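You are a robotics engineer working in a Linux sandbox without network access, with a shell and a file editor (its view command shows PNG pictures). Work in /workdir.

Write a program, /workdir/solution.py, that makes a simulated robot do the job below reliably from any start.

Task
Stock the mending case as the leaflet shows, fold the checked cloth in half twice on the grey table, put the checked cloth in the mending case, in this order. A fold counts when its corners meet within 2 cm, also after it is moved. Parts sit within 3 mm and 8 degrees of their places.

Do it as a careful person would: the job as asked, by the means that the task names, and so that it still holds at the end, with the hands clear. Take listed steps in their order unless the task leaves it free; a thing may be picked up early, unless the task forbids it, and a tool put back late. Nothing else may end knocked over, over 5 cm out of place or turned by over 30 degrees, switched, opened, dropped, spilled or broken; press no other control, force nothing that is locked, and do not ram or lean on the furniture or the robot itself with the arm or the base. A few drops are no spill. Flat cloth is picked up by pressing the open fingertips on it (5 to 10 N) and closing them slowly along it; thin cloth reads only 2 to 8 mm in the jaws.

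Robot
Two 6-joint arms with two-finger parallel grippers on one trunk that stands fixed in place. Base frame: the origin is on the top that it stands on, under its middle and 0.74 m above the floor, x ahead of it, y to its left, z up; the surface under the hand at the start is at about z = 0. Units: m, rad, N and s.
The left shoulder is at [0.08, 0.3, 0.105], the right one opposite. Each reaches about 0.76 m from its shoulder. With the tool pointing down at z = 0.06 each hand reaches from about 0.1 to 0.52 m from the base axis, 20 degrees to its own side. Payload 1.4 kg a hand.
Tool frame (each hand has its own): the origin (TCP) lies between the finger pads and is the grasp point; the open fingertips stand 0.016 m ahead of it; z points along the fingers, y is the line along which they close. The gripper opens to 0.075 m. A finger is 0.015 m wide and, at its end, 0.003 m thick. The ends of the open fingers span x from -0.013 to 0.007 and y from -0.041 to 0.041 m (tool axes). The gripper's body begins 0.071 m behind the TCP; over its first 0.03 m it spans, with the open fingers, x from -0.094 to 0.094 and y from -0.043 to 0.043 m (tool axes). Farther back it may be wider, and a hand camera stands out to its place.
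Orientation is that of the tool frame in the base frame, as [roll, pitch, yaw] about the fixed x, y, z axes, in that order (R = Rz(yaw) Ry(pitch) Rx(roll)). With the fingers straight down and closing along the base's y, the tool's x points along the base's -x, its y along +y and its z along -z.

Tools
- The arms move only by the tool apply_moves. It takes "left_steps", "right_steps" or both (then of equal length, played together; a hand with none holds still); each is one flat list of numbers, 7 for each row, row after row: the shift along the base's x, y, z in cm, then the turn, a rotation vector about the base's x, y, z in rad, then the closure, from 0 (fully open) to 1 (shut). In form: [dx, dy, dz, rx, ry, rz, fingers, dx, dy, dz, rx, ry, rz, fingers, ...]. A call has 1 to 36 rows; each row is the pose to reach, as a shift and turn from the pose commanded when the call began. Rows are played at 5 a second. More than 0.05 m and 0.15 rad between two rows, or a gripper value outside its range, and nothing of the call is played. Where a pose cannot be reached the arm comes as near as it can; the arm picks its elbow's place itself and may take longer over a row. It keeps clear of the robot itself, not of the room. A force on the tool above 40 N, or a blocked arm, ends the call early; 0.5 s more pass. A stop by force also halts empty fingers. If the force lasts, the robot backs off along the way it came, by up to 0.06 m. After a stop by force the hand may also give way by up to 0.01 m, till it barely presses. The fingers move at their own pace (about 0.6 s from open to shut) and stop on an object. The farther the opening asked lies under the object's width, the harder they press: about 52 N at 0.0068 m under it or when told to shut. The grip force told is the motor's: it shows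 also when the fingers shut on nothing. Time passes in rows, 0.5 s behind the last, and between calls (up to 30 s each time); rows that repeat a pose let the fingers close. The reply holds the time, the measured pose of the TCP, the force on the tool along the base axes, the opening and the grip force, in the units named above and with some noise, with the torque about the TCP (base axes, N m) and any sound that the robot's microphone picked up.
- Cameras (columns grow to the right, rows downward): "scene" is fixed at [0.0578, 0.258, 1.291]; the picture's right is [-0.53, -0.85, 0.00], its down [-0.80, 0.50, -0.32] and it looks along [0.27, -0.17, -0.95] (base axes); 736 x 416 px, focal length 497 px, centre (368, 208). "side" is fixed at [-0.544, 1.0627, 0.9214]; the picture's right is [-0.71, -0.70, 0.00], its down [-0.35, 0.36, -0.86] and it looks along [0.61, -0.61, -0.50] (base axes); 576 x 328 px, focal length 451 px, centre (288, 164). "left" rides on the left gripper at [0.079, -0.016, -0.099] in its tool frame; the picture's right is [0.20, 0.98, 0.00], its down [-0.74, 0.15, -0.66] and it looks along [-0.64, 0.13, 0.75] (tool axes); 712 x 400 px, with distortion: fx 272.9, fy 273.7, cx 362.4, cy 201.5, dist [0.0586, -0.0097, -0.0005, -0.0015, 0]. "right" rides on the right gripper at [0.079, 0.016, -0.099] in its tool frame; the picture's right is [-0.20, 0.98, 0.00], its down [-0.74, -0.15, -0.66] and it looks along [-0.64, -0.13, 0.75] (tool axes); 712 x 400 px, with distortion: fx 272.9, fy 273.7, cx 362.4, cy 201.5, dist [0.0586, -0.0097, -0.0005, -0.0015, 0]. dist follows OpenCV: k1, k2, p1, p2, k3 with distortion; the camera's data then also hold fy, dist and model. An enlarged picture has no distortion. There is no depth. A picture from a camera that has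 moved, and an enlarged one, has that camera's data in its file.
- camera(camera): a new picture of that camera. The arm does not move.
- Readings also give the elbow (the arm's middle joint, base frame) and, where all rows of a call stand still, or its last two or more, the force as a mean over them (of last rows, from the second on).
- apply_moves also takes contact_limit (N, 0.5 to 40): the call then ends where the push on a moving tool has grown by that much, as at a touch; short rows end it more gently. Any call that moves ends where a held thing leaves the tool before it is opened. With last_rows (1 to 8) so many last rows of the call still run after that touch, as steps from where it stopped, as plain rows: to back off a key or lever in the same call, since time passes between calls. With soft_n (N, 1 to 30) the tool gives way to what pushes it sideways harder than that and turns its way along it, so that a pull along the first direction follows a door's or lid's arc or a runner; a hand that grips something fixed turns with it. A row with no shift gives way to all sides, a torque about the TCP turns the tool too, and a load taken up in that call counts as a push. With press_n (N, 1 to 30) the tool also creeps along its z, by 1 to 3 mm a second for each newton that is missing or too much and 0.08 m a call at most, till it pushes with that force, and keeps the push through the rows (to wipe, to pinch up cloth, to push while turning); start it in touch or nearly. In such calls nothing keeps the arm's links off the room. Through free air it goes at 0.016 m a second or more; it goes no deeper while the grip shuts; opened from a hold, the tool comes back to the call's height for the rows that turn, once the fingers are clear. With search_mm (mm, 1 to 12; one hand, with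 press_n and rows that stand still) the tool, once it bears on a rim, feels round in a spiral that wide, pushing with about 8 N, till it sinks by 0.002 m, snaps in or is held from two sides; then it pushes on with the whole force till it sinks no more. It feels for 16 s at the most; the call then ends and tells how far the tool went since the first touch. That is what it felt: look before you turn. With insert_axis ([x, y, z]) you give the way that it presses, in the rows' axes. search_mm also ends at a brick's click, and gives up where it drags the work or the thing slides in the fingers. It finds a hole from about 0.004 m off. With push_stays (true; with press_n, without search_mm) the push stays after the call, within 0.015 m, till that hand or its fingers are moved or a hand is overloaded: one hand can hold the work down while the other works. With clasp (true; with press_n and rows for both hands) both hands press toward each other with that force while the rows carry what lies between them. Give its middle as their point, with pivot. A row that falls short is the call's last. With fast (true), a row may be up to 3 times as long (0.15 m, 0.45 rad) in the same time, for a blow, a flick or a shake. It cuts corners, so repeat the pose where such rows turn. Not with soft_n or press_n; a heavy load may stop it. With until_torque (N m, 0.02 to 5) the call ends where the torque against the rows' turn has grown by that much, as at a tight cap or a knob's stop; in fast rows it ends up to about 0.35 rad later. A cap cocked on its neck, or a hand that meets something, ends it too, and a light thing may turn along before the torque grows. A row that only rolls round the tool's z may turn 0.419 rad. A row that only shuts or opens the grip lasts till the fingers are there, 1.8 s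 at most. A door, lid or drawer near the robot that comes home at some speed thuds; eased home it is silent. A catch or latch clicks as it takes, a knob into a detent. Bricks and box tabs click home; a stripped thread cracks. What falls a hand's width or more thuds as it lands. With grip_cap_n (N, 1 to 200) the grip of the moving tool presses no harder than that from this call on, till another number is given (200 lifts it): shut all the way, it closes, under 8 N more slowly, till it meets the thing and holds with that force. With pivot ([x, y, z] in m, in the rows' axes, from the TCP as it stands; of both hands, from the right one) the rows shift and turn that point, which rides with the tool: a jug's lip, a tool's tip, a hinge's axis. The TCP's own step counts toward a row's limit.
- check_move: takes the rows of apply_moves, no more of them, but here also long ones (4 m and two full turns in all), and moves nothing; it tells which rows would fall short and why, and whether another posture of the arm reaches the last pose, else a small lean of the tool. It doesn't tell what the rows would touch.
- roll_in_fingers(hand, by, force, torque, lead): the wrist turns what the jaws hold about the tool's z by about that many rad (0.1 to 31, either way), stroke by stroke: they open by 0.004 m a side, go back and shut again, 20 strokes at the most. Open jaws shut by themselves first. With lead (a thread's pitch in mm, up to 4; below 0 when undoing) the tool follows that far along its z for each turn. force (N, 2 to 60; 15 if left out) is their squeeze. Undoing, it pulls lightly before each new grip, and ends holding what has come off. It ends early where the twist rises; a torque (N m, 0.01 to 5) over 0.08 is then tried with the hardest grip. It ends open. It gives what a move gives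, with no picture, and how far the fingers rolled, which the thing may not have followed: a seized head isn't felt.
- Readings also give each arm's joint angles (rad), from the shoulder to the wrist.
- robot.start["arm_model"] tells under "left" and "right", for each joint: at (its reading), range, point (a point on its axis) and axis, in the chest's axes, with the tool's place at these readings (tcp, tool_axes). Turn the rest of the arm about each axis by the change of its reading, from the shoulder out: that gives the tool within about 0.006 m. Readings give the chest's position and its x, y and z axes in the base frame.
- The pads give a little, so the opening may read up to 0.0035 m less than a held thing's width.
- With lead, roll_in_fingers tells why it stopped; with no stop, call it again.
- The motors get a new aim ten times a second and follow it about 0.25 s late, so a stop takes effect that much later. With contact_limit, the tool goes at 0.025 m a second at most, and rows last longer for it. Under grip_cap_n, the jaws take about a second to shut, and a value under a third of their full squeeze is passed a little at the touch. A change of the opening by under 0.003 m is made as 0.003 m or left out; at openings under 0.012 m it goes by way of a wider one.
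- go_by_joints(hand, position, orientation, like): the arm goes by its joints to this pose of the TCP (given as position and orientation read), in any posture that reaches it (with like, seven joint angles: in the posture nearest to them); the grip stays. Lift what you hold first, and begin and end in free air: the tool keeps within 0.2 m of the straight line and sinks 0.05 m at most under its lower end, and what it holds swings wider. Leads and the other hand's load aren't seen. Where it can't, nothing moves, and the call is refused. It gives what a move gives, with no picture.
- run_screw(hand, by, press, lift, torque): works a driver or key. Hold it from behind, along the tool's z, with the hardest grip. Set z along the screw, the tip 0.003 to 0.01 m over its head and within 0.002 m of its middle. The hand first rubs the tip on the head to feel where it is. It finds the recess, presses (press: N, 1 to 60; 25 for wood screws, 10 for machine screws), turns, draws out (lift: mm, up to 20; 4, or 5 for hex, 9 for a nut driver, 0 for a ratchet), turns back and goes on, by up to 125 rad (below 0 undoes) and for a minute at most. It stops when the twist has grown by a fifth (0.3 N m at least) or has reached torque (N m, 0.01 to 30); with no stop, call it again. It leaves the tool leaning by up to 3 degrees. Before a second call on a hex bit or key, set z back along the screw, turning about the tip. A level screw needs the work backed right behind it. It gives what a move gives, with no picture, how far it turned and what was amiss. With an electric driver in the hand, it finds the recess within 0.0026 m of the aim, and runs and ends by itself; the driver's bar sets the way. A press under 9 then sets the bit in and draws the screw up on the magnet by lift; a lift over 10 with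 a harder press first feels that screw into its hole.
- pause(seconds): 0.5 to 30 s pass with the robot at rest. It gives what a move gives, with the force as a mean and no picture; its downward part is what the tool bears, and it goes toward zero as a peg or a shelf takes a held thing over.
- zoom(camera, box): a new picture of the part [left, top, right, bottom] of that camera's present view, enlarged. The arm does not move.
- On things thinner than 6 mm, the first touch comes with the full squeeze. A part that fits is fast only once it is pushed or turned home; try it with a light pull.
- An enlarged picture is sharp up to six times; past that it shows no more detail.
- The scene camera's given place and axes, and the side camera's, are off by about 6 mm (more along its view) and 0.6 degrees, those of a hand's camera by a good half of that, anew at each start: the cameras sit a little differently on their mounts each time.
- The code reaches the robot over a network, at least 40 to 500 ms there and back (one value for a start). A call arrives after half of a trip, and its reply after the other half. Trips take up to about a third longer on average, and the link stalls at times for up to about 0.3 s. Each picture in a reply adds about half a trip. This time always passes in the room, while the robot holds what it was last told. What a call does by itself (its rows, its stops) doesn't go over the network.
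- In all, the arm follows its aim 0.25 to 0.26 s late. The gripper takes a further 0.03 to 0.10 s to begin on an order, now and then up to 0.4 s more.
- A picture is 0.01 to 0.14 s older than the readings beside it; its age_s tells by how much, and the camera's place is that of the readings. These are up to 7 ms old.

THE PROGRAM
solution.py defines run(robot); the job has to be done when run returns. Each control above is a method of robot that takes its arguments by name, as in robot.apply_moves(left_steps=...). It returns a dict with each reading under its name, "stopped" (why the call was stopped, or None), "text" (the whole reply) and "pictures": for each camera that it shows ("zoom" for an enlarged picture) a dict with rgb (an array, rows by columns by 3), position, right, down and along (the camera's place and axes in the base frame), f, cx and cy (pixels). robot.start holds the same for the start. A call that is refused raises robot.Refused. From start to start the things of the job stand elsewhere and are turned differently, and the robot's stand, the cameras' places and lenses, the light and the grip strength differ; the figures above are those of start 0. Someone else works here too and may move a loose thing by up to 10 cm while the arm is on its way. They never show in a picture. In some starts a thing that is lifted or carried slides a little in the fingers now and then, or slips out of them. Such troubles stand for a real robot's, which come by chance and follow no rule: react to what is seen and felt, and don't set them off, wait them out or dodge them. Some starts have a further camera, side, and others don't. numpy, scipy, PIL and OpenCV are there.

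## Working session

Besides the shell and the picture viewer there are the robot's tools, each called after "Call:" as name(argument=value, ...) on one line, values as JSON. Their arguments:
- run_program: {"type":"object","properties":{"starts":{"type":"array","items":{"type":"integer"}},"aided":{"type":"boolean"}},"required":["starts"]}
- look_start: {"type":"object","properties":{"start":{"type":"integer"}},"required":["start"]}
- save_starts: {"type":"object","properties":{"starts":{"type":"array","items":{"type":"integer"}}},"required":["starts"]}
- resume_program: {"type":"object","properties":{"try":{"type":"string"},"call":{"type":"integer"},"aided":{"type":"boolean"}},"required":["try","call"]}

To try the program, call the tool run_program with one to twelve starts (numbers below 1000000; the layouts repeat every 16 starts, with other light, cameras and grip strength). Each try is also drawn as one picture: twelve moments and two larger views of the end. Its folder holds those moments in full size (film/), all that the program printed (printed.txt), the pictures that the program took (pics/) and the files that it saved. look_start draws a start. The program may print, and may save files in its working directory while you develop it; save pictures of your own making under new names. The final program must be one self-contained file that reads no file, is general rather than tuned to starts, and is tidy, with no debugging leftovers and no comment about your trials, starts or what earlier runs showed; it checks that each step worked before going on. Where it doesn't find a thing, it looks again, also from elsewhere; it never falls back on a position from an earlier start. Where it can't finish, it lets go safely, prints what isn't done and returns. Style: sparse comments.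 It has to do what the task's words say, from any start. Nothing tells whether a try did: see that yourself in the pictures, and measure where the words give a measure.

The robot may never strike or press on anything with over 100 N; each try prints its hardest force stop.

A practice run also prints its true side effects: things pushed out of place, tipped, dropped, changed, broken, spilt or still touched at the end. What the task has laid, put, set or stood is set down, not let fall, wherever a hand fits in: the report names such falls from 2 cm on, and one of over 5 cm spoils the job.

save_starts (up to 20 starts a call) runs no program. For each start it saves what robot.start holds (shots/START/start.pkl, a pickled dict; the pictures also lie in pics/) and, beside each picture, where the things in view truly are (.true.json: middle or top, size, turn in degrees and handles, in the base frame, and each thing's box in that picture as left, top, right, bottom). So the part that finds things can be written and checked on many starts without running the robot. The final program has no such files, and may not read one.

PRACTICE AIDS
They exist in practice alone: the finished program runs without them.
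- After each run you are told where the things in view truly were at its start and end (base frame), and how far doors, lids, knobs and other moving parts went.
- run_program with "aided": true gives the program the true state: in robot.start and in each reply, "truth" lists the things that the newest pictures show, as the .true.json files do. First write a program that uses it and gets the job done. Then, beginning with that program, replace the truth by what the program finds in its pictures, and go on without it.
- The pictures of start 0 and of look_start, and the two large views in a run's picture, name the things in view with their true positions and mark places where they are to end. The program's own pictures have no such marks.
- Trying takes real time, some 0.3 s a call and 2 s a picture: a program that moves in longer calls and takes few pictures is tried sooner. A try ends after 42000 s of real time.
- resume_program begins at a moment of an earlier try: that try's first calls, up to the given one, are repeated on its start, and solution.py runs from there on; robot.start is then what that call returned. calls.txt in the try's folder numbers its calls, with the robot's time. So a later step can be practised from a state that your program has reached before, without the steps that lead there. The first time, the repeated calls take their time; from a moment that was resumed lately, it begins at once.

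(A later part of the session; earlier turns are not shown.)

```bash
cd /workdir && cat src/7_cloth.py src/8_run.py
```

```text
# -------------------------------------------------------- seeing the cloth

CLOTH, LAYER = .333, .00105


def cloth_evidence(views, points, doubt=.2):
    """Above zero where the views show blue at the points, below zero where they show none."""
    points, evidence = points + 2 * LAYER * Z, 0
    for view in views:
        pixels, weight = view.project(points), view.eye[2] / ((points - view.eye) ** 2).sum(-1)
        evidence = evidence + weight * (lookup(view.blueness, pixels) - doubt) * view.shows(pixels)
    return evidence


class Sheet:
    """The rectangle round the cloth, and the share of it that the cloth fills."""

    def __init__(self, frame, size, filled=1.):
        self.frame, self.size, self.filled = frame, np.array(size), filled
    def __repr__(self): return f'sheet {np.round(place(self.frame)[:2] * 1000)} {heading(self.frame[:3, 0]):.2f} {np.round(self.size * 1000)} {self.filled:.2f}'  #D

    def folds(self, play=.04, filled=.78):
        """How often the cloth is folded in half; None if its outline fits no such folds."""
        halved = self.size < .75 * CLOTH
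        return halved.sum() if self.filled > filled and (abs(self.size - CLOTH / (1 + halved)) < play).all() else None

    def points(self, spare=0.):
        return apply(self.frame, grid(*[np.linspace(-half, half, 12) for half in self.size / 2 + spare], [0]))

    def edges(self):
        """For each edge: a frame in its middle with x inward, and the cloth's length and width from there."""
        return [(self.frame @ pose(0 * Z, rot(i * PI / 2 * Z)) @ pose(-self.size[i % 2] / 2 * X), *np.roll(self.size, i))
                for i in range(4)]

    def corners(self):
        return [edge @ pose(-width / 2 * Y) for edge, _, width in self.edges()]

    def facing(self, direction):
        """The same rectangle with its x axis as near to the direction as can be."""
        edge, *size = max(self.edges(), key=lambda each: each[0][:3, 0] @ direction)
        return Sheet(pose(place(self.frame), edge), size, self.filled)

    def arc(self, drift, turn):
        """Closely spaced motions that drift and turn the cloth evenly; the drift turns along with the cloth."""
        middle = place(self.frame)
        shares = np.pad(np.linspace(0, 1, int((norm(drift) + .11 * abs(turn)) / .011) + 2), 2, 'edge')
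        chords = (shares * np.sinc(shares * turn / 2 / PI))[:, None] * (rot(np.outer(shares * turn / 2, Z)) @ drift)
        return pose(middle + chords, rot(np.outer(shares * turn, Z))) @ pose(-middle)

    def tows(self, drift, turn):
        """Spots by which to tow the cloth so that friction turns it as asked, each with the drift that fits it."""
        middle = place(self.frame)
        rests, spots = (self.points(spare) - middle for spare in (-.01, -.035))
        drifts = drift + grid(span(.24, .01), span(.24, .01), [0])
        drags = unit(drifts[:, None] + turn * np.cross(Z, rests))
        force, moment = drags.mean(1), np.cross(rests, drags)[..., 2:].mean(1)
        off_line = abs(force @ np.cross(Z, spots).T - moment) / (norm(force)[:, None] + 1e-6)
        misfit = norm(drifts - drift)[:, None] + 5 * off_line + .2 * abs(unit(force) @ spots.T - .04)
        return zip(misfit.min(0), middle + spots, drifts[misfit.argmin(0)])


def find_sheet(views, room, direction):
    step = .0015
    along_x, along_y = span(TABLE_HALF[0], step), span(TABLE_HALF[1], step)
    points = room.grounded(apply(room.table, grid(along_x, along_y, [0]))).reshape(len(along_x), -1, 3)
    blue = (cloth_evidence(views, points) > 0).astype(np.uint8)
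    blue[blue > 0] = body_distance(points[blue > 0] + .01 * Z) > .01
    blue = cv2.morphologyEx(blue, cv2.MORPH_OPEN, np.ones((3, 3)))
    blue = cv2.morphologyEx(blue, cv2.MORPH_CLOSE, cv2.getStructuringElement(cv2.MORPH_ELLIPSE, (31, 31)))
    _, labels, stats, _ = cv2.connectedComponentsWithStats(blue)
    areas = np.r_[0, stats[1:, cv2.CC_STAT_AREA]] * step ** 2
    if areas.max() < .004:
        return None
    middle, size, degrees = cv2.minAreaRect(points[labels == areas.argmax(), :2].astype(np.float32))
    return Sheet(planar(np.array([*middle, np.radians(degrees)])), size, areas.max() / np.prod(size)).facing(direction)


def find_corner(views, guess, along, across, reach=.03):
    """The corner near the guess from which the cloth extends along and across; None if there is none."""
    for outside, inside, step, turns in ((reach + .02, reach + .04, .002, span(.24, .06)), (.032, .06, .0008, span(.15, .025))):
        steps = np.arange(-outside, inside, step)
        fits = []
        for turn in turns:
            axes = np.array([along, across]) @ rot(turn * Z).T
            evidence = cloth_evidence(views, guess + grid(steps, steps) @ axes, .08).reshape(len(steps), -1) * step ** 2
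            sums = evidence[::-1, ::-1].cumsum(0).cumsum(1)[::-1, ::-1]
            offset = steps[[*np.unravel_index(sums.argmax(), sums.shape)]] - step / 2
            fits.append((sums.max() - evidence.clip(0).sum(), (evidence > 0).sum() * step ** 2, offset, axes))
        _, area, offset, (along, across) = max(fits, key=lambda fit: fit[0])
        if area < .0004 or offset.min() < .006 - outside:
            return None
        guess = guess + offset @ [along, across]
    return guess


# ----------------------------------------------------------------- folding

PINCH_FORCE, PEAK_FORCE, PIN_FORCE = 9, 18, 3.5
T = dict(side=.003, first=.042, fan=(.78,))  #D


def squeeze(rig, poses, opening, shut=.001, cap=200):
    """Shut the fingers slowly while the hands take the poses given for each opening."""
    openings = np.r_[np.linspace(opening, .012, 10)[1:], np.full(8, shut)]
    for _ in range(4):
        try:
            return rig.play({arm: ([posed(max(each, .01)) for each in openings], openings)
                             for arm, posed in poses.items()}, grip_cap_n=cap)
        except Stopped as stop:
            # Cloth that gives way between the fingers is reported as a lost hold.
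            if 'left the tool' not in str(stop):
                raise
            openings = openings[openings <= max(shut, *(arm.gap for arm in poses))]


class Fold:
    """Both hands pinch up the far end of the cloth and bring it onto the other end."""

    def __init__(self, rig, sheet):
        self.rig, self.arms = rig, rig.arms
        edge, _, width = min(sheet.edges(), key=lambda each: each[0][0, 0])
        self.onward = edge[:3, 0]
        self.corners = {arm: place(edge) - width / 2 * self.inward(arm) for arm in self.arms}
        self.insets, self.splays = dict(zip(self.arms, self.INSETS)), dict(zip(self.arms, self.SPLAYS))

    def inward(self, arm):
        return np.cross(Z, self.onward) * (1 if arm is self.rig.left else -1)

    def tool(self, arm, onward, height, tilt=0., opening=0.):
        """The pose with the rear fingertip at this place from the hand's corner; a tilt points the fingers back."""
        turn = rot(tilt * np.cross(Z, self.onward))
        matrix = turn @ hand_down(heading(self.inward(arm)), self.splays[arm])
        point = self.corners[arm] + self.insets[arm] * self.inward(arm) + onward * self.onward
        return at_tip(point + (height + .006 * abs(matrix[2, 0])) * Z + opening / 2 * turn @ self.onward, matrix)

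    def go(self, *stops, arms=None, step=.012, opening=None):
        self.rig.carry({arm: [self.tool(arm, *stop) for stop in stops] for arm in arms or self.arms}, step, opening)

    def see_corners(self, arms, toward, reach=.03):
        overview = self.rig.look(np.vstack([corner + grid([-.1, .1], [-.1, .1], [0]) for corner in self.corners.values()]))
        for arm in arms:
            corner = find_corner([arm.look(), overview], self.corners[arm], toward * self.onward, self.inward(arm), reach)
            dev_corner(arm, corner)  #D
            if corner is None:
                raise Trouble('a corner of the cloth is not where it should be')
            self.corners[arm] = corner

    def spacing(self):
        return norm(self.corners[self.rig.left] - self.corners[self.rig.right])

    def square_up(self, middle):
        spacing, self.onward = self.spacing() + self.STRETCH, -X
        self.corners = {arm: middle - spacing / 2 * self.inward(arm) for arm in self.arms}

    def within_reach(self):
        """Splay the hands as far as they need to reach their corners; returns whether that is enough."""
        for arm in self.arms:
            while not arm.reaches(np.array([self.tool(arm, -.016, height) for height in (-.01, .02)]), .08).all():
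                self.splays[arm] += .04
                if self.splays[arm] > .82:
                    return False
        return True

    def take_up(self):
        arms = self.arms
        for arm in arms:
            arm.set_opening(.04)
            arm.travel(*arm.leaning([shifted(self.tool(arm, .05, .05), -.07 * (self.LAYERS - 1) * self.inward(arm))]))
        for attempt in range(4):
            self.pinch(arms, attempt)
            dev('GAP', *[arm.gap * 1000 for arm in self.arms])  #D
            arms = self.missed()
            if not arms:
                return
        raise Trouble('the fingers did not catch the cloth')

    def missed(self):
        return [arm for arm in self.arms if arm.gap < 1.2 * LAYER]

    def pinch(self, arms, attempt):
        """Gather the edge between one fingertip on the cloth and one that sweeps in from beside it."""
        depths = dict(zip(self.arms, np.add(self.DEPTHS, .002 * attempt)))
        opening = max(depths.values()) + .008

        def tool(arm, height, gap):
            if self.LAYERS == 1:
                return self.tool(arm, depths[arm] - opening, height, -.03, gap)
            return self.tool(arm, depths[arm], height, -T.get('step', .0022) / max(gap, .025), -gap)

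        def pressed(arm, gap):
            return arm.pressing(shifted(tool(arm, 0, gap), self.LEAD * self.onward), PINCH_FORCE, self.PUSH * self.onward)

        for arm in arms:
            arm.set_opening(opening)
        self.rig.carry({arm: [tool(arm, .04, opening)] for arm in arms})
        self.see_corners(arms, 1)
        self.within_reach()
        for arm in arms:
            arm.settle(tool(arm, .002 + .005 * self.LAYERS, opening))
        self.rig.play({arm: ([arm.pressing(tool(arm, 0, opening), PINCH_FORCE * share) for share in (0, .3, .6, 1, 1)], None)
                       for arm in arms})
        dev_now(self.rig, 'pressed'); dev_look(arms)  #D
        self.rig.play({arm: ([pressed(arm, opening)], None) for arm in arms})
        dev_now(self.rig, 'loaded')  #D
        squeeze(self.rig, {arm: partial(pressed, arm) for arm in arms}, opening)
        dev_now(self.rig, 'shut'); dev_look(arms)  #D
        self.rig.carry({arm: [shifted(arm.tool, height * Z) for height in (0, .012)] for arm in arms}, .006)

    def settle(self, *stop):
        for arm in self.arms:
            arm.settle(self.tool(arm, *stop), .008)

    def pin_and_open(self, onward, toward, opening, arms):
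        """Hold the cloth down with one finger while the other one opens, a little higher, onward or back."""
        openings = np.r_[0, 0, np.linspace(0, opening, 7)]
        forces = np.minimum(2 * np.arange(9), PIN_FORCE)
        self.rig.play({arm: ([arm.pressing(self.tool(arm, onward + min(toward, 0) * gap, 0, -.07 * toward, gap), force)
                              for gap, force in zip(openings, forces)], openings) for arm in arms})
        self.rig.carry({arm: [shifted(arm.tool, height * Z) for height in (.006, .05)] for arm in arms}, .008)
        dev_now(self.rig, 'open')  #D

    def stroke(self, onward, toward, length):
        self.go(*[(onward - .012, .05, -.08 * toward)] * 3, opening=0)
        self.go((onward - .012, .014, -.08 * toward), (onward, .008, -.08 * toward), step=.008)
        self.pin_and_open(onward, toward, length, self.arms)

    def leave(self):
        self.rig.carry({arm: [shifted(arm.goal, .02 * Z), shifted(arm.goal, .05 * Z - .06 * self.inward(arm))] for arm in self.arms})
        [arm.look() for arm in self.arms]  #D


class FirstFold(Fold):
    """The cloth is lifted and laid down turned over, so that the crease left by the pinch ends up lying flat."""
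    LAYERS, INSETS, DEPTHS, SPLAYS, STRETCH = 1, (.021, .021), (.032, .032), (.15, .15), .011
    LEAD, PUSH = 0, 0
    SHORT, SKEW, ALONG = .016, .019, .009

    def aim_at_other_end(self):
        """Take the corners of the lying end as the goal, as far as the spacing of the held ones allows."""
        (left, right), spacing = self.arms, self.spacing()
        self.see_corners(self.arms, 1, .05)
        dev_held(self.arms); dev_now(self.rig, 'aimed')  #D
        self.corners[right] = self.corners[right] + self.SKEW * self.onward
        across = unit(self.corners[right] - self.corners[left])
        middle = (self.corners[left] + self.corners[right]) / 2 + self.ALONG * across
        self.onward = np.cross(across, Z)
        self.corners = {left: middle - spacing / 2 * across, right: middle + spacing / 2 * across}
        self.within_reach()

    def make(self, beside):
        self.take_up()
        self.go((.02, .08, .1), (.02, .16, .4))
        self.square_up(beside + [.47, .19, 0])
        self.go((.01, .27, .8), (.01, .34, 1.1), (.01, .34, 1.1))
        dev_now(self.rig, 'hanging'); self.rig.look()  #D
        self.splays = dict(zip(self.arms, self.SPLAYS))
        self.go((.035, .31, 1), (.075, .28, .8), (.2, .16, .3))
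        dev_now(self.rig, 'trailing'); dev_look(self.arms)  #D
        self.corners = {arm: corner + .045 * self.onward for arm, corner in self.corners.items()}
        self.go((.115, .12, .1), (.06, .06))
        short = self.SHORT
        self.aim_at_other_end()
        arc = [(short + back, height) for back, height in ((.028, .06), (.011, .032), (.009, .03))]
        self.go(arc[0], arc[1], arc[1])
        self.aim_at_other_end()
        self.go(arc[2], (short + .002, .012))
        self.settle(short, .007)
        dev_now(self.rig, 'down'); dev_look(self.arms)  #D
        gaps = np.array([.008, .02, .035, .05, .05])
        self.rig.play({arm: ([self.tool(arm, short - .85 * gap, .008, 0, gap) for gap in gaps], gaps) for arm in self.arms})
        dev_now(self.rig, 'wide'); dev_look(self.arms)  #D
        self.go((short - .044, .04, 0, .05), step=.008)
        dev_now(self.rig, 'open'); dev_look(self.arms)  #D
        self.go(*[(short - .007, .04)] * 2, opening=0)
        self.settle(short - .007, .022)
        self.rig.play({arm: ([arm.pressing(self.tool(arm, short - .014 + height / 3, height), force) for height, force in
                              ((.016, 0), (.012, 1), (.008, 2), (.004, 3), (.002, 4), (.002, 4), (.002, 0), (.01, 0))], None) for arm in self.arms})
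        dev_now(self.rig, 'flat')  #D
        self.leave()
        return Sheet(pose(np.mean([*self.corners.values()], 0) - CLOTH / 4 * X), [CLOTH / 2, CLOTH])


class SecondFold(Fold):
    """The far end is turned over onto the near one. The right hand has the corners, the left one the first fold."""
< truncated lines 287-348 >
...  self.go((-.085, .05, self.TILT))
        dev_now(self.rig, 'low')  #D
        self.track_lying_end(.05)
        self.insets = dict(zip(self.arms, np.add(self.INSETS, [-T['side'], T['side']])))
        dev_held(self.arms)  #D
        self.go((self.LANDING - .042, .03, self.TILT))
        onward = self.roll_to_middle()
        self.settle(onward, .01, self.TILT)
        dev_now(self.rig, 'down'); dev_step(self)  #D
        self.stroke_open(onward)
        self.leave()
        return Sheet(pose(self.corners[self.rig.right] + CLOTH / 4 * (X + Y)), [CLOTH / 2, CLOTH / 2])

    def stroke_open(self, onward):
        """Let go of the pinched ridge, which now lies folded back, and stroke it flat."""
        gaps = np.array([.008, .014, .02, .02])
        self.rig.play({arm: ([self.tool(arm, onward + gap / 2, .01, self.TILT, -gap) for gap in gaps], gaps) for arm in self.arms})
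        dev_now(self.rig, 'wide')  #D
        self.go((onward + .022, .02, self.TILT, -.02), (onward + .035, .05, .2, -.02), step=.006)
        dev_now(self.rig, 'open'); dev_step(self)  #D
        left, right = self.arms
        self.insets = {left: .022, right: T['first']}
        self.stroke(onward - .02, 1, .066)
        dev_step(self)  #D
        self.leave()
        self.see_corners([right], -1)
        right.stand_aside(self.corners[right] + grid(span(.12, .04), span(.12, .04), [0]))
        self.arms, self.corners[left], self.insets[left], self.splays[left], along = [left], self.corners[right], 0, .1, self.onward
        for angle in T['fan']:
            self.onward = rot(angle * Z) @ along
            left.travel(self.tool(left, -.07, .05))
            self.stroke(-.058, 1, .072)


TOW_PATH = [(.11, -.015, 0), (0, 0, 0), (-.055, .018, 0), (-.102, -.008, 0), (-.106, -.055, 0), (-.086, -.095, 0)]


def astride(corner, lean, inward, height, gap):
    """The pose over a corner with the inner fingertip at this place and the outer one a little lower."""
    turn = rot(-.003 / max(gap + .003, .024) * Y)
    return corner @ at_tip([inward, 0, height] - gap / 2 * turn @ X, turn @ hand_down(-PI / 2, lean))


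class Folder:
    """Folds the cloth and lays it in the case."""

    def __init__(self, rig):
        self.rig, self.room, self.failures = rig, rig.room, 0
        self.sheet = self.peak = None
        self.tray = self.room.case @ pose(TRAY_MIDDLE, rot(PI / 2 * Z))
        self.beside = max(self.tray[1, 3] + .15, .55 * self.tray[1, 3] + .08) * Y

    def survey(self):
        """See all of the cloth, with a hand camera too where the scene camera's sight is blocked."""
        rig = self.rig
        area = self.sheet.points(.04) if self.sheet else self.room.free_spots(.05)
        direction, views = self.sheet.frame[:3, 0] if self.sheet else X, []
        for attempt in range(5):
            if attempt < 2:
                for arm in rig.arms:
                    arm.stand_aside(area)
                views = [rig.look(area + .3 * (area - area.mean(0)))]
            else:
                views += self.look_closer(area[cloth_evidence(views, area) == 0] if self.sheet else area)
            self.sheet = find_sheet(views, self.room, direction)
            area = self.sheet.points(.015) if self.sheet else self.room.free_spots(.05)
            if self.sheet and (cloth_evidence(views, area) == 0).mean() <= .02 * attempt:
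                dev_cloth(self.sheet)  #D
                return self.sheet
        raise Trouble('the cloth was not found')

    def look_closer(self, points):
        for arm in sorted(self.rig.arms, key=lambda arm: norm(points.mean(0) - place(arm.root))):
            tools = arm.viewpoints(points.mean(0), (.24, .42), 1500, .025)
            tools = tools[tools[:, 2, 3] > .1]
            with suppress(Trouble):
                arm.go_to_any(tools[np.argsort(.01 * arm.effort(tools) - arm.sees(tools, points).mean(1))])
                return [arm.look()]
        return []

    def slides(self, goal, turn):
        """Fingertip spots, drift and turn of slides toward the goal, best first. An open cloth needs both hands."""
        rig, sheet, middle = self.rig, self.sheet, place(self.sheet.frame)
        long = sheet.size > .75 * CLOTH
        across = Y if long.all() else sheet.frame[:3, long.argmax()] * np.sign(sheet.frame[1, long.argmax()])
        choices = []
        for part in (turn, .75 * turn, turn / 2, 0):
            drift, left_over = rot(-part / 2 * Z) @ (goal - middle) / np.sinc(part / 2 / PI), .12 * abs(turn - part)
            if long.any():
                lead = .06 * unit(drift)[0] * long.all()
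                choices += [(left_over + abs(ahead - lead) / 2, dict(zip(rig.arms, middle + ahead * X + np.outer([.12, -.12], across))),
                             drift, part) for ahead in span(.06 if long.all() else .03, .03)]
            if not long.all():
                choices += [(left_over + misfit + .01 * norm(spot - place(arm.root)), {arm: spot}, fitting, part)
                            for misfit, spot, fitting in sheet.tows(drift, part) for arm in rig.arms]
        return [choice[1:] for choice in sorted(choices, key=lambda choice: choice[0])]

    def plan_slides(self, goal, turn):
        """The cloth's motions and the hands' ways for the slides that there is room for."""
        def room_round(points):
            return np.minimum(self.room.distance(points), body_distance(points)).min()

        def ways_for(arm, points, turns):
            for twist in (0, .5, -.5, 1, -1):
                yaws = heading(arm.outward(points.mean(0))) + turns - turns.mean() + twist
                way = np.array(arm.leaning(at_tip(points, hand_down(yaws))))
                if arm.clearance(shifted(way, (.01 + points[0, 2]) * Z), 0, alone=True).min() > .012:
                    yield way

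        def apart(ways):
            joints = [backward(arm.root, way) for arm, way in zip(self.rig.arms, ways)]
            return min(self.rig.left.apart(*joints).min(), .04) if ways[1:] else .04

        area, offered = self.sheet.points(-.008) + .012 * Z, []
        for spots, drift, part in self.slides(goal, turn):
            if offered.count(set(spots)) == (2 if self.sheet.folds() else 5):
                continue
            motions = self.sheet.arc(drift, part)
            tracks = {arm: self.room.grounded(apply(motions, [spot])[:, 0]) for arm, spot in spots.items()}
            if any(abs(norm(flat(track - place(arm.root))) - .39).max() > .2 for arm, track in tracks.items()):
                continue
            if room_round(apply(motions, area)) < min(room_round(area) - .005, .005):
                continue
            ways = max(product(*(ways_for(arm, track, heading(motions[:, :3, 0])) for arm, track in tracks.items())),
                       key=apart, default=None)
            if ways and apart(ways) > .02:
                offered.append(set(spots))
                yield motions, dict(zip(spots, ways))

    def slide(self, goal, turn):
        """Slide the cloth along an arc under the fingertips."""
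        rig = self.rig
        for motions, ways in self.plan_slides(goal, turn):
            with suppress(Trouble):
                for arm in rig.arms:
                    if arm not in ways:
                        arm.stand_aside(apply(motions[::4], self.sheet.points(.05)).reshape(-1, 3))
                for arm, way in ways.items():
                    arm.set_opening(0)
                    arm.travel(arm.raised(way[0], .05))
                if rig.allows({arm: [*way, arm.raised(way[-1], .06)] for arm, way in ways.items()}):
                    break
        else:
            raise Trouble('there is no room to slide the cloth')
        rig.carry({arm: [shifted(way[0], .01 * Z)] for arm, way in ways.items()})
        rig.play({arm: ([arm.pressing(tool, min(2 * row, 3)) for row, tool in enumerate(way)], None)
                  for arm, way in ways.items()})
        rig.carry({arm: [shifted(way[-1], .05 * Z)] for arm, way in ways.items()})
        self.sheet.frame = motions[-4] @ self.sheet.frame
        dev('slide', goal, turn, *[arm.side for arm in ways], *[tip(w[[0, -1]])[:, :2].round(2).ravel() for w in ways.values()], 'expect', self.sheet)  #D
        self.survey()

    def arrange(self, goal, yaw, play=.016):
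        for attempt in range(7):
            turn = rotvec(pose(goal, rot(yaw * Z)) @ inverse(self.sheet.frame))[2]
            if max(.13 * abs(turn), norm(place(self.sheet.frame) - goal)) < play + .003 * attempt:
                return
            self.slide(goal, turn)
        raise Trouble('the cloth does not slide')

    def fold(self, kind):
        if kind is FirstFold:
            self.sheet = self.sheet.facing(X)
            self.arrange(self.beside + [.3, .16, 0], 0)
        else:
            self.arrange(self.beside + [.285, .125, 0], -PI / 2)
        fold = kind(self.rig, self.sheet)
        if not fold.within_reach():
            raise Trouble('the cloth is out of reach')
        dev('splays', *fold.splays.values()); save_state(self, self.rig, f'ready{kind.LAYERS}')  #D
        self.sheet = fold.make(self.beside)
        self.survey()

    def fold_twice(self):
        folds = self.survey().folds()
        while folds != 2:
            if folds is None:
                raise Trouble('the cloth does not lie flat and square')
            self.fold((FirstFold, SecondFold)[folds])
            if self.sheet.folds() != folds + 1:
                raise Trouble('a fold did not come out right')
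            save_state(self, self.rig, f'fold{folds + 1}')  #D
            folds += 1

    def pinch_peak(self, arm, depth):
        """Take hold of the corner where both folds meet. Returns its frame, with x along the diagonal."""
        peak = min(self.sheet.corners(), key=lambda corner: norm(place(corner) - self.peak)) @ pose(0 * Z, rot(PI / 4 * Z))
        peak[:3, 3], opening = self.room.grounded(place(peak)), depth + .008
        leans = np.arange(0, .9, .02)
        tools = astride(peak, leans, depth, .025, opening)
        lean = leans[(arm.reaches(tools, .08) + np.minimum(arm.clearance(tools, opening), .015)).argmax()]
        arm.set_opening(opening)
        arm.travel(*arm.leaning([astride(peak, lean, depth, .05, opening)]))
        arm.settle(astride(peak, lean, depth, .025, opening))
        arm.look()  #D
        arm.follow([arm.pressing(astride(peak, lean, depth, height, opening), share * PEAK_FORCE)
                    for height, share in ((.014, 0), (.008, 0), (.004, .3), (.004, .7), (.004, 1), (.004, 1))])
        squeeze(self.rig, {arm: lambda gap: arm.pressing(
            astride(peak, lean, depth + min(opening - gap, .01), .004, gap), PEAK_FORCE)}, opening, 0, 25)
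        arm.look(); dev_cloth('shut')  #D
        with suppress(Stopped):
            self.rig.carry({arm: [shifted(arm.tool, height * Z) for height in (0, .035)]})
        dev('GAP', arm.gap * 1000); arm.look(); dev_cloth('lifted')  #D
        if arm.gap < .7 * LAYER:
            raise Trouble('the fingers did not catch the folded cloth')
        return peak

    def draw_in(self, depth):
        """Tow the cloth over the side wall of the case, and swing it round so that it ends square to the tray."""
        rig, arm = self.rig, self.rig.right
        rig.left.stand_aside(grid(np.linspace(.1, .55, 8), np.linspace(-.4, .2, 12), [0]))
        peak = inverse(self.tray) @ self.pinch_peak(arm, depth)
        trailing, way = apply(peak, .15 * X), []
        for stop in [stop for stop in TOW_PATH[:-3] if stop[0] < peak[0, 3]] + TOW_PATH[-3:]:
            for spot in np.linspace(place(peak), stop, int(norm(stop - place(peak)) / .011) + 2)[1:]:
                peak = pose(spot, rot(heading(trailing - spot) * Z))
                trailing = apply(peak, .15 * X)
                way.append(self.tray @ peak @ at_tip([.04, 0, .043], hand_down(-PI / 2)))
        try:
            rig.carry({arm: way + [shifted(way[-1], self.tray[:3, :3] @ [.002, .012, -.03])]})
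        finally:
            self.peak = tip(arm.tool)
        arm.look(); dev_cloth('laid'); dev('GAP', arm.gap * 1000)  #D
        arm.follow([shifted(arm.goal, gap / 4 * Z) for gap in (.012, .02, .03)], [.012, .02, .03])
        arm.withdraw()
        self.sheet.frame = self.tray

    def overhang(self):
        square = Sheet(inverse(self.tray) @ self.sheet.frame, [CLOTH / 2] * 2)
        return abs(square.points()[:, :2]).max() - (CASE_SIDE - WALL)

    def stow(self):
        if self.failures:
            self.survey()
        if self.peak is None:
            self.arrange(flat(apply(self.tray, [.275, .02, 0])), -PI / 2, .025)
            self.peak = place(self.sheet.frame) + CLOTH / 4 * (X - Y)
            save_state(self, self.rig, 'slid')  #D
        if self.overhang() > .05:
            self.draw_in(.045 + .004 * self.failures)
            self.survey()
        for _ in range(3):
            dev('NOTE overhang', self.overhang() * 1000)  #D
            if self.overhang() < .004:
                return
            self.slide(flat(place(self.tray)), PI / 4 - (heading(self.sheet.frame[:3, 0]) + PI / 4) % (PI / 2))
        if self.overhang() > .01:
            raise Trouble('the cloth does not lie inside the case')

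    def recover(self):
        """Lower what the hands hold, open them and lift them clear."""
        for arm in self.rig.arms:
            arm.retake_aim()
        holding = [arm for arm in self.rig.arms if arm.opening < .002 and arm.gap > .7 * LAYER]
        if holding:
            with suppress(Trouble):
                self.rig.carry({arm: [shifted(arm.goal, min(.02 - tip(arm.goal)[2], 0) * Z)] for arm in holding})
        for arm in self.rig.arms:
            if arm in holding or tip(arm.tool)[2] < .04:
                arm.set_opening(max(arm.gap, .03))
                arm.withdraw()

    def persist(self, step):
        for self.failures in range(4):
            try:
                return step()
            except Trouble as trouble:
                dev('TROUBLE', trouble, [(x.name, x.lineno) for x in traceback.extract_tb(trouble.__traceback__)])  #D
                reason = trouble
                self.recover()
        raise reason


# ----------------------------------------------------------------- the job

def run(robot):
    rig = Rig(robot)
    ahead, faults = ['stock the case', 'fold the cloth twice', 'put the cloth in the case'], []
    try:
        learn_room(rig)
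        faults += Stocker(rig).stock_all()
        ahead.pop(0)
        folder = Folder(rig)
        save_state(folder, rig, 'stocked')  #D
        for step in (folder.fold_twice, folder.stow):
            folder.persist(step)
            ahead.pop(0)
        if folder.sheet.folds(.025, .85) != 2:
            faults.append('the corners of the folded cloth may not meet within 2 cm')
    except Trouble as trouble:
        faults.append(f'{", ".join(ahead)} ({trouble})')
    dev('END', faults)  #D
    print('Not done: ' + '; '.join(faults) if faults else 'Done.')
```

```bash
cd /workdir && sed -n 283,352p src/7_cloth.py; ./lg 160 'behind|GAP|TROUBLE|roll|NOTE' | grep -E '_start(6|157|189)\b' -A14 | head -90
```

```text
class SecondFold(Fold):
    """The far end is turned over onto the near one. The right hand has the corners, the left one the first fold."""
    LAYERS, INSETS, DEPTHS, SPLAYS, STRETCH = 2, (.028, .032), (.03, .0285), (.6, .55), .005
    LEAD, PUSH = .005, 2
    TILT, HALF, LANDING = .35, .163, -.027

    def see_corners(self, arms, toward, reach=.03):
        """The raised first fold looks nearer than it is, so its corner is put at the known width."""
        super().see_corners(arms, toward, reach)
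        left, right = self.arms
        if left in arms:
            width = (self.corners[left] - self.corners[right]) @ self.inward(right)
            dev('NOTE width', width * 1000)  #D
            self.corners[left] = self.corners[left] + (CLOTH / 2 - width) * self.inward(right)

    def missed(self):
        """The right hand has also missed where the lower layer stays behind on the table."""
        right = self.rig.right
        self.go(*[(.042, .022)] * 2)
        behind = tip(right.tool) + grid(span(.006, .002) - .026, span(.03, .002)) @ [self.onward, self.inward(right)]
        covered = (cloth_evidence([right.look()], self.rig.room.grounded(behind)) > 0).mean()
        dev('NOTE behind', covered); dev_now(self.rig, 'checked')  #D
        empty = super().missed()
        arms = [arm for arm in self.arms if arm in empty or arm is right and covered > .12]
        if arms:
            self.go((.026, .014), (.026, .006))
            self.pin_and_open(.03, -1, .042, arms)
        return arms

    def track_lying_end(self, reach=.03):
        """Follow the lying end, which the pull drags along and turns a little."""
        (left, right), before = self.arms, dict(self.corners)
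        self.see_corners([right], -1, reach)
        turn = rot((before[right] - self.corners[right])[1] / CLOTH * Z)
        self.onward = turn @ self.onward
        self.corners[left] = self.corners[right] + turn @ (before[left] - before[right])

    def roll_to_middle(self):
        """Pull level until the new fold has rolled to the middle; it moves half as far as the hands."""
        right, onward = self.rig.right, self.LANDING - .028
        for share in (.55, 1):
            self.settle(onward, .021, self.TILT)
            before = self.corners[right]
            with suppress(Trouble):
                self.track_lying_end()
            onward += (before - self.corners[right]) @ self.onward
            guess = self.corners[right] - self.HALF * self.onward + .005 * Z
            crease = find_corner([self.rig.look(guess + grid([-.12, .12], [-.12, .12], [0]))], guess, self.onward, self.inward(right))
            goal = self.LANDING if crease is None else onward + 2.1 * (guess - crease) @ self.onward
            dev('NOTE roll', onward * 1000, crease is not None and (guess - crease) @ self.onward * 1000, goal * 1000)  #D
            goal = np.clip(.55 * goal + .45 * self.LANDING, self.LANDING - .02, self.LANDING + .006)
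            onward += max(goal - onward, 0) * share
        self.settle(onward, .02, self.TILT)
        return onward

    def make(self, beside):
        self.take_up()
        self.go((.05, .08))
        self.square_up(beside + [.28, .16, 0])
        self.splays = dict(zip(self.arms, (.68, .44)))
        dev_now(self.rig, 'lift'); dev_look(self.arms)  #D
        self.go((-.14, .17, .3), (-.18, .17, .5))
        self.go((-.14, .11, .4))
        self.go((-.085, .05, self.TILT))
        dev_now(self.rig, 'low')  #D
        self.track_lying_end(.05)
        self.insets = dict(zip(self.arms, np.add(self.INSETS, [-T['side'], T['side']])))
        dev_held(self.arms)  #Dgrep: /workdir/runs/160/log.txt: No such file or directory
```

```bash
cd /workdir && cat src/5_robot.py
```

```text
# --------------------------------------------------------------- the robot

PLAY = np.array([.003, .0015, .0015, .005, .005, .005])
STIFFNESS = np.array([80, 80, 80, 10, 10, 10])
QUIVER = np.array([.004, .012, -.011, .011, .005, 0])
BULK = np.array([[-.005, 0, -.012, .045], [-.04, 0, -.065, .065], [-.044, 0, -.13, .04],
                 [.03, 0, -.11, .025], [.088, 0, -.11, .035]])


def picture_frame(picture):
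    axes = np.array([picture['right'], picture['down'], picture['along']]).T
    return pose(picture['position'], Rotation.from_matrix(axes).as_matrix())


def screened(points, eye, centres, radii):
    """Which points lie behind any of the balls."""
    along = unit(points - eye) @ (centres - eye).T
    aside = norm(centres - eye) ** 2 - along ** 2
    return ((aside < radii ** 2) & (along > 0) & (along < norm(points - eye)[:, None])).any(1)


class Camera:
    def __init__(self, rig, name):
        self.rig, self.name = rig, name
        picture = rig.call('camera', camera=name)['pictures'][name]
        self.frame, self.size = picture_frame(picture), np.array(picture['rgb'].shape[1::-1])
        self.focal, self.centre = picture['f'], np.array([picture['cx'], picture['cy']])
        self.cast = tint(grey_of(picture['rgb'])) - TABLE_TINT

    def pixels(self, local):
        return self.centre + self.focal * local[..., :2] / np.maximum(local[..., 2:], .005)

    def take(self, frame, screens, points=None):
        """A view of the points, or of all that the camera sees, and the frame given with it."""
        middle = half = self.size / 2
        if points is not None:
            pixels = np.clip(self.pixels(apply(inverse(frame), points)), 0, self.size)
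            half = half * max((np.ptp(pixels, axis=0) / self.size).max(), 1 / 6)
            middle = np.clip((pixels.min(0) + pixels.max(0)) / 2, half, self.size - half)
        box = np.r_[middle - half, middle + half].round().astype(int).tolist()
        picture = self.rig.call('zoom', camera=self.name, box=box)['pictures']['zoom']
        view = View(picture['rgb'], picture['f'], (picture['cx'], picture['cy']), frame, self.cast, screens)
        return view, picture_frame(picture)


class Arm:
    """One arm. Poses are true ones; only aim, the commanded pose, is in the motors' terms."""

    def __init__(self, rig, side):
        self.rig, self.room, self.side, self.root = rig, rig.room, side, ROOTS[side]
        self.camera = Camera(rig, side)
        self.take_reading()
        self.aim = self.read_pose
        self.mount = self.given_mount = inverse(self.aim) @ self.camera.frame
        self.offsets = np.zeros(6)
        self.opening = OPEN
        self.held, self.halted = None, False
        self.mirror = np.array([1, 1 if side == 'right' else -1, 1, 1])

    def read(self, key):
        return np.array(self.rig.reading[f'{self.side}_{key}'], float)

    def take_reading(self):
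        self.read_pose = pose(self.read('position'), Rotation.from_euler('xyz', self.read('orientation')).as_matrix())

    def read_joints(self):
        return backward(ROOTS[self.side], self.read_pose)

    def true_joints(self, read_pose):
        joints = backward(ROOTS[self.side], read_pose) + self.offsets
        return joints + sag(joints)

    @property
    def joints(self):
        return self.true_joints(self.read_pose)

    @property
    def tool(self):
        return forward(self.root, self.joints)

    @property
    def goal(self):
        return forward(self.root, self.true_joints(self.aim))

    @property
    def gap(self):
        return float(self.read('finger_gap'))

    @property
    def other(self):
        return self.rig.left if self is self.rig.right else self.rig.right

    def outward(self, point):
        return unit(flat(point - place(self.root)))

    def reaches(self, tools, margin=.015):
        return in_range(backward(self.root, tools) - self.offsets, margin)

    def aim_for(self, tools):
        joints = backward(self.root, np.array(tools))
        return forward(ROOTS[self.side], joints - sag(joints - sag(joints)) - self.offsets)

    def look(self, points=None):
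        fingers = [[[x, side * (self.gap / 2 + y), z] for x, z in FINGER for y in (0, finger_thickness(z))]
                   for side in (1, -1)]
        body = grid([-.098, 0], [-.06, .06], [-.064, -.09])
        screens = [apply(inverse(self.mount), corners) for corners in (*fingers, body)]
        view, given = self.camera.take(self.tool @ self.mount, screens, points)
        self.read_pose = given @ inverse(self.given_mount)
        view.frame = self.tool @ self.mount
        keep(view, self.camera)  #D
        return view

    def bulk(self, joints):
        """Centres and radii of a few large balls that hold the whole arm."""
        sets = (*LINK_BALLS, BULK)
        centres = [apply(frame, balls[:, :3]) for frame, balls in zip(links(self.root, joints), sets)]
        return np.concatenate(centres, -2), np.vstack(sets)[:, 3]

    def apart(self, joints, other_joints):
        (mine, radii), (theirs, _) = self.bulk(joints), self.other.bulk(other_joints)
        return (norm(mine[..., None, :] - theirs[..., None, :, :]) - radii - radii[:, None]).min((-1, -2))

    def clearance(self, tools, gap=None, held=None, without=None, alone=False):
        """The least room round the arm at each tool pose; -1 where it is out of reach."""
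        joints = backward(self.root, np.array(tools))
        reached = in_range(joints - self.offsets)
        room = np.full(len(joints), -1.)
        if not reached.any():
            return room
        frames = links(self.root, joints[reached])
        hand = np.vstack([finger_balls(max(self.gap, self.opening) if gap is None else gap),
                          HAND_BALLS * self.mirror])
        if held is not None:
            hand = np.vstack([hand, held.balls()])
        sets = (*LINK_BALLS, hand)
        points = np.concatenate([apply(frame, balls[:, :3]) for frame, balls in zip(frames, sets)], 1)
        around = np.minimum(self.room.distance(points, without), points[..., 2] + .004) - np.vstack(sets)[:, 3]
        near = [around.min(1), self_clearance(self.side, joints[reached], hand),
                self_clearance(self.side, joints[reached] - self.offsets, hand) - .002]
        if not alone:
            near.append(self.apart(joints[reached], self.other.joints))
        room[reached] = np.min(near, 0)
        return room

    def sweep(self, stops):
        """Closely spaced tool poses on a way through the stops along which the joints turn evenly."""
        way = [stops[:1]]
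        for start, end in zip(stops, stops[1:]):
            first, last = backward(self.root, np.array([start, end]))
            count = int((abs(last - first) * [.4, .4, .4, .3, .2, .13]).sum() / .012) + 2
            tools = forward(self.root, np.linspace(first, last, count))
            tools[:, 2, 3] = np.maximum(tools[:, 2, 3], np.linspace(start[2, 3], end[2, 3], count))
            way.append(tools[1:])
        return np.concatenate(way)

    def raised(self, tool, height):
        """A reachable pose above the tool, leaning out or drawn in where it has to be."""
        outward = self.outward(place(tool))
        choices = np.array([nudged(tool, np.r_[height * Z - pull * outward, lean * np.cross(outward, Z)])
                            for pull in (0, .02, .05, .1) for lean in (0, .15, .3, .5, .8)])
        return next(iter(choices[self.reaches(choices, .03)]), tool)

    def ways(self, start, end):
        yield [start, end]
        for height in (.05, .07, .09, .11, .13, .16, .2):
            yield [start, *(self.raised(tool, max(height - tool[2, 3], 0)) for tool in (start, end)), end]
        ends = backward(self.root, np.array([start, end]))
        for spread in np.linspace(.1, .7, 120):
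            first, last = forward(self.root, ends + self.rig.random.normal(0, spread, (2, 6)) * [1, 1, 1, 1, .3, 1])
            yield [start, self.raised(first, .04), self.raised(last, .04), end]

    def travel(self, end, margin=.014):
        """Go to a pose through free air."""
        start = self.tool
        at_ends = self.clearance([start, end], held=self.held)
        at_ends = np.maximum(at_ends * (at_ends > -1), [-.06, -.01]) - .002
        for stops in self.ways(start, end):
            if (self.clearance(stops[1:], held=self.held) < min(0, *at_ends)).any():
                continue
            way = self.sweep(stops)
            gone = np.r_[0, np.cumsum(norm(np.diff(place(way), axis=0)))]
            needed = np.minimum(margin, np.minimum(at_ends[0] + .15 * gone, at_ends[1] + .15 * (gone[-1] - gone)))
            if (self.clearance(way, held=self.held) >= needed)[gone > .004].all() and self.rig.allows({self: paced(way)}):
                return self.follow(paced(way))
        raise Trouble(f'the {self.side} arm has no free way')

    def steps(self, aims, openings):
        turns = rotvec(aims @ inverse(self.aim))
        for last, turn in zip(turns, turns[1:]):
            if norm(turn - last) > PI:
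                turn -= 2 * PI * unit(turn)
        rows = np.c_[100 * (place(aims) - place(self.aim)), turns, np.clip(1 - openings / OPEN, 0, 1)]
        return {f'{self.side}_steps': rows.ravel().tolist()}

    def follow(self, tools, openings=None, **options):
        return self.rig.play({self: (tools, openings)}, **options)

    def glide(self, end, step=.015, **options):
        return self.follow(line(self.goal, end, step) + [end], **options)

    def withdraw(self, distance=.055):
        """Draw the hand back along its fingers, or lift it where that is out of reach."""
        end = backed(self.goal, distance)
        free = self.reaches(end, 0) and self.rig.allows({self: [end]})
        self.glide(end if free else self.raised(self.goal, distance), .01)

    def quiver(self, tools, strengths):
        """Follow the poses with a small shake of all joints, which cancels their friction."""
        shake = np.outer(strengths * (-1) ** np.arange(len(tools)), QUIVER)
        self.follow([*forward(self.root, backward(self.root, np.array(tools)) + shake), tools[-1], tools[-1]])

    def settle(self, end, step=.015):
        way = line(self.goal, end, step)
        self.quiver(way + [end] * 8, np.r_[np.zeros(len(way)), np.linspace(1.9, .5, 8)])

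    def pressing(self, tool, force, push=0 * Z):
        """The pose to command so that the soft joints press the fingertips down with this force, and push them aside."""
        joints = backward(self.root, tool)
        levers = (tip(forward(self.root, joints + 1e-4 * np.eye(6))) - tip(tool)) / 1e-4
        return forward(self.root, joints + levers @ (push - force * Z) / STIFFNESS)

    def leaning(self, tools):
        """The poses, smoothly leant outward about the fingertips where they are out of reach."""
        leans, rows = np.arange(0, 1.2, .03), np.arange(len(tools))
        axes = np.cross(self.outward(tip(np.array(tools))), Z)
        needed = np.array([leans[self.reaches(swung(tool, np.outer(leans, axis)), .04).argmax()]
                           for tool, axis in zip(tools, axes)])
        needed = (needed - .05 * abs(rows[:, None] - rows)).max(1)
        return [swung(tool, lean * axis) for tool, lean, axis in zip(tools, needed, axes)]

    def set_opening(self, opening, rows=2, **options):
        start = min(self.gap, OPEN) if self.opening < self.gap - .002 else self.opening
        openings = np.r_[np.linspace(start, opening, rows + 1)[1:], opening, opening]
        return self.follow([self.goal] * len(openings), openings, **options)

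    def retake_aim(self):
        """Command the present pose anew: pressing and stops leave the commanded one uncertain."""
        self.aim, self.halted = self.read_pose, False
        with suppress(Trouble):
            self.rig.call('go_by_joints', hand=self.side, position=self.read('position').tolist(),
                          orientation=self.read('orientation').tolist(), like=self.read('joint angles').tolist())

    def viewpoints(self, target, distances, count=400, margin=.02):
        """Free tool poses from which the camera has the target in front of the fingers."""
        draw = self.rig.random.uniform
        yaw = heading(self.outward(target)) + draw(-1.9, 1.9, count) * draw(.2, 1, count)
        tilts = rot(draw(-.4, .4, (count, 3)) * [1, 1, 0])
        matrices = tilts @ hand_down(yaw, draw(-.35, .35, count))
        sight = place(self.mount) + np.outer(draw(*distances, count), self.mount[:3, :3] @ unit(Z - .33 * Y))
        tools = pose(target - (matrices @ sight[..., None])[..., 0], matrices)
        return tools[self.clearance(tools, held=self.held) > margin]

    def sees(self, tools, points):
        """Which points the camera has in view, beside the fingers, at each tool pose."""
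        shares = self.camera.pixels(apply(inverse(tools @ self.mount), points)) / self.camera.size
        across, down = abs(shares[..., 0] - .5), shares[..., 1]
        return (across < .45) & (down > .06) & (down < .38 + across)

    def effort(self, tools):
        return abs(backward(self.root, tools) - self.joints) @ [1, 1, .7, .5, .5, .3]

    def gets_to(self, tool):
        try:
            self.travel(tool)
        except Trouble:
            if self.halted:
                if self.held:
                    raise
                self.retake_aim()
            return False
        return True

    def go_to_any(self, tools):
        if not any(map(self.gets_to, tools[:8])):
            raise Trouble(f'the {self.side} arm cannot get there')

    def stand_aside(self, points):
        """Leave the scene camera's sight of the points, and the room above them."""
        joints = np.array([[swing, *posture, 0, 0] for swing in span(1.8, .15) for posture in
                           ((-.5, .15, -.6), (-.9, .35, -.45), (-.3, -.3, -.7), (.1, .1, -.9))])
        tools = np.concatenate([[self.tool], forward(self.root, joints)])
        tools = tools[self.clearance(tools, held=self.held) > .03]
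        eyes = place(self.rig.scene.frame), points.mean(0) + 9 * Z
        hidden = [sum(screened(points, eye, centres, radii + spare).mean() for eye, spare in zip(eyes, (.015, .08)))
                  for centres, radii in map(self.bulk, backward(self.root, tools))]
        tools = tools[np.argsort(np.array(hidden) + .002 * self.effort(tools))]
        if len(tools) and self.effort(tools[0]) > .01:
            self.go_to_any(tools)

    def calibrate(self, sightings):
        """Fit joint offsets, camera mount and root to pairs of joint readings and camera frames."""
        readings, cameras = map(np.array, zip(*sightings))
        doubt = np.r_[[.04] * 6, [.004] * 3, [.006] * 3, .02, .02, .005, .012, .012, 1e-4]

        def model(unknown):
            return unknown[:6], nudged(self.given_mount, unknown[6:12]), nudged(ROOTS[self.side], unknown[12:])

        def misses(shares):
            offsets, mount, root = model(shares * doubt)
            miss = backward(root, cameras @ inverse(mount)) - readings - offsets - sag(readings + offsets)
            miss = np.nan_to_num(miss / PLAY, nan=50)
            return np.r_[(miss / (1 + (norm(miss)[:, None] / 6) ** 2) ** .4).ravel(), shares]
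        fit = least_squares(misses, np.zeros(18))
        self.offsets, self.mount, self.root = model(fit.x * doubt)
        dev('calibrated', self.side, fit.x * doubt * 1000, 'rms', np.sqrt((fit.fun[:-18].reshape(-1, 6) ** 2).mean(0)) * PLAY * 1000, level=1 if len(sightings) > 8 else 2)  #D


def strides(way, step, turn):
    """How many such steps or turns lie between each pose and the next."""
    return np.maximum(norm(np.diff(place(way), axis=0)) / step, norm(rotvec(way[1:] @ inverse(way[:-1]))) / turn)


def paced(way):
    """Rows along closely spaced poses, slow at both ends."""
    gone = np.r_[0, np.cumsum(strides(way, .035, .12) + 1e-9)]
    count = int(gone[-1]) + 4
    speeds = np.minimum(np.minimum(np.arange(count) + 1, count - np.arange(count)), 4)
    marks = np.interp(np.cumsum(speeds) / speeds.sum() * gone[-1], gone, np.arange(len(way)))
    places = np.array([np.interp(marks, np.arange(len(way)), axis) for axis in place(way).T]).T
    turns = Slerp(np.arange(len(way)), Rotation.from_matrix(way[:, :3, :3]))(marks)
    return [*pose(places, turns.as_matrix()), way[-1]]


class Rig:
    """The robot with its arms and cameras."""

    def __init__(self, robot):
        self.robot, self.reading, self.room = robot, robot.start, Room()
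        self.random = np.random.default_rng(0)
        self.scene = Camera(self, 'scene')
        self.left, self.right = self.arms = Arm(self, 'left'), Arm(self, 'right')

    def call(self, control, **arguments):
        try:
            reply = getattr(self.robot, control)(**arguments)
        except self.robot.Refused as refusal:
            dev('REFUSED', control, str(refusal))  #D
            raise Trouble(f'the robot refused {control}: {refusal}') from None
        if 'right_position' in reply:
            self.reading = reply
            for arm in self.arms:
                arm.take_reading()
        note_call(self, control, arguments, reply)  #D
        return reply

    def allows(self, ways):
        """Whether the robot's own check passes the hands' lists of poses."""
        steps = {}
        for arm, tools in ways.items():
            tools = np.array(tools)[np.unique(np.linspace(0, len(tools) - 1, 30).astype(int))]
            steps.update(arm.steps(arm.aim_for(tools), np.full(len(tools), arm.opening)))
        text = self.call('check_move', **steps)['text']
        dev('check', text[:200], level=2 if 'fall short' in text else 3)  #D
        return 'fall short' not in text

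    def play(self, plans, **options):
        """Play poses and openings, given for each arm that moves."""
        ways = {arm: np.array([arm.goal, *tools]) for arm, (tools, _) in plans.items()}
        splits = 1 + np.max([strides(way, .045, .14) for way in ways.values()], 0).astype(int)
        rows, count = {}, splits.sum()
        for arm, (_, openings) in plans.items():
            tools = [tool for ends in zip(ways[arm], ways[arm][1:], splits) for tool in line(*ends[:2], 1, PI, ends[2])]
            if np.isnan(backward(arm.root, np.array(tools))).any():
                raise Trouble(f'the {arm.side} arm is too short')
            dev_room(arm, tools)  #D
            rows[arm] = arm.aim_for(tools), np.repeat(np.broadcast_to(arm.opening if openings is None else openings, len(splits)), splits)
        for some in np.array_split(np.arange(count), -(-count // 24)):
            steps = {}
            for arm, (aims, openings) in rows.items():
                steps.update(arm.steps(aims[some], openings[some]))
            reply = self.call('apply_moves', **steps, **options)
            short, fault = 'out of reach' in reply['text'], None
            for arm, (aims, openings) in rows.items():
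                arm.aim, arm.opening = aims[some[-1]], openings[some[-1]]
                if reply['stopped'] or short and norm(place(arm.aim) - place(arm.read_pose)) > .015:
                    arm.aim, arm.halted = arm.read_pose, True
                    fault = reply['stopped'] or f'the {arm.side} arm fell short'
            if fault:
                raise Stopped(fault)

    def carry(self, ways, step=.012, opening=None):
        """Move the hands in step through their lists of poses."""
        rows = {arm: [arm.goal] for arm in ways}
        for stops in zip(*ways.values()):
            count = max(len(line(rows[arm][-1], stop, step, .07)) for arm, stop in zip(ways, stops))
            for arm, stop in zip(ways, stops):
                rows[arm] += line(rows[arm][-1], stop, 1, PI, count)
        self.play({arm: (arm.leaning(tools[1:] + tools[-1:]), opening) for arm, tools in rows.items()})

    def look(self, points=None):
        """A view from the scene camera with the arms masked out."""
        screens = [ring(centre, radius, 10)[0] for arm in self.arms for centres, radii in [arm.bulk(arm.joints)]
                   for centre, radius in zip(apply(inverse(self.scene.frame), centres), radii)]
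        view, _ = self.scene.take(self.scene.frame, screens, points)
        keep(view, self.scene)  #D
        return view


def varied(arm, tools, seen):
    """The tool poses, first those whose posture differs most from the postures seen."""
    joints = backward(arm.root, tools)
    novelty = np.min([norm((joints - old) * [1.5, 1.5, 1, 1, 1.5, .45]) for old in seen], 0)
    return tools[np.argsort(.12 * arm.effort(tools) - novelty)]


def calibrate_on_case(arm, centre):
    """Calibrate an arm on views of the case, taken from all over the area round centre."""
    case, draw = arm.room.case, arm.rig.random.uniform
    board = apply(case, grid([0, .06], [-.1, 0, .1], [BOARD]))
    sightings, postures = [], []
    arm.set_opening(.015)
    for _ in range(22):
        places = centre + draw([-.15, -.18, .125 if len(sightings) < 3 else .105], [.15, .18, .19], (2500, 3))
        yaws = heading(board.mean(0) + .1 * arm.outward(centre) - places) + draw(-2, 2, 2500)
        tools = pose(places, rot(draw(-.4, .4, (2500, 3)) * [1, 1, 0]) @ hand_down(yaws, draw(-.3, .7, 2500)))
        tools = tools[arm.sees(tools, board).all(1)]
        tools = tools[arm.clearance(tools) > .035]
        arm.go_to_any(varied(arm, tools, postures) if postures else tools[np.argsort(arm.effort(tools))])
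        postures.append(arm.joints)
        view = arm.look(apply(case, rectangle(-.05, .3, .14, 0)) if len(sightings) > 2 else None)
        camera = fit_case(view, spot_case(view, case) if len(sightings) < 5 else case, .008)
        if camera is not None:
            sightings.append((arm.read_joints(), case @ camera))
            arm.calibrate(sightings)
        if len(sightings) == 11:
            break
    if len(sightings) < 5:
        raise Trouble(f'the {arm.side} hand does not see the case well enough')


def learn_room(rig):
    """Find table, leaflet and case, and calibrate the scene camera and both arms on the case."""
    room = rig.room

    def find_furniture(view):
        (room.table, _), (leaflet, merit) = find_table(view), find_leaflet(view)
        room.leaflet = leaflet if merit > .35 else None
        dev('table', place(room.table), 'leaflet', place(leaflet), merit)  #D

    find_furniture(rig.look())
    for sideways in (-.25, 0, -.45, .25):
        area = grid(np.linspace(.18, .55, 8), sideways + span(.24, .04), [0])
        for arm in rig.arms:
            arm.stand_aside(area)
        overview = rig.look()
        room.case = find_case(overview)
        if room.case is not None:
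            break
    else:
        raise Trouble('the mending case was not found')
    from_scene = fit_case(rig.look(apply(room.case, rectangle(-.05, .32, .14, 0))), room.case, .006)
    if from_scene is not None:
        seen = rig.scene.frame @ inverse(from_scene)
        room.case = pose(place(room.case), rot(heading(seen[:3, 0]) * Z))
        overview.frame = rig.scene.frame = room.case @ from_scene
    find_furniture(overview)
    calibrate_on_case(rig.left, apply(room.case, [.06, .34, 0]))
    rig.left.stand_aside(grid(np.linspace(.1, .55, 8), np.linspace(-.4, .35, 12), [0]))
    calibrate_on_case(rig.right, apply(room.case, [.07, -.05, 0]))
    # So far all frames share the scene camera's error.
    error = np.mean([place(arm.root) - place(ROOTS[arm.side]) for arm in rig.arms], 0)
    for frame in (room.case, room.table, room.leaflet, rig.scene.frame, rig.left.root, rig.right.root):
        if frame is not None:
            frame[:2, 3] -= error[:2]
```

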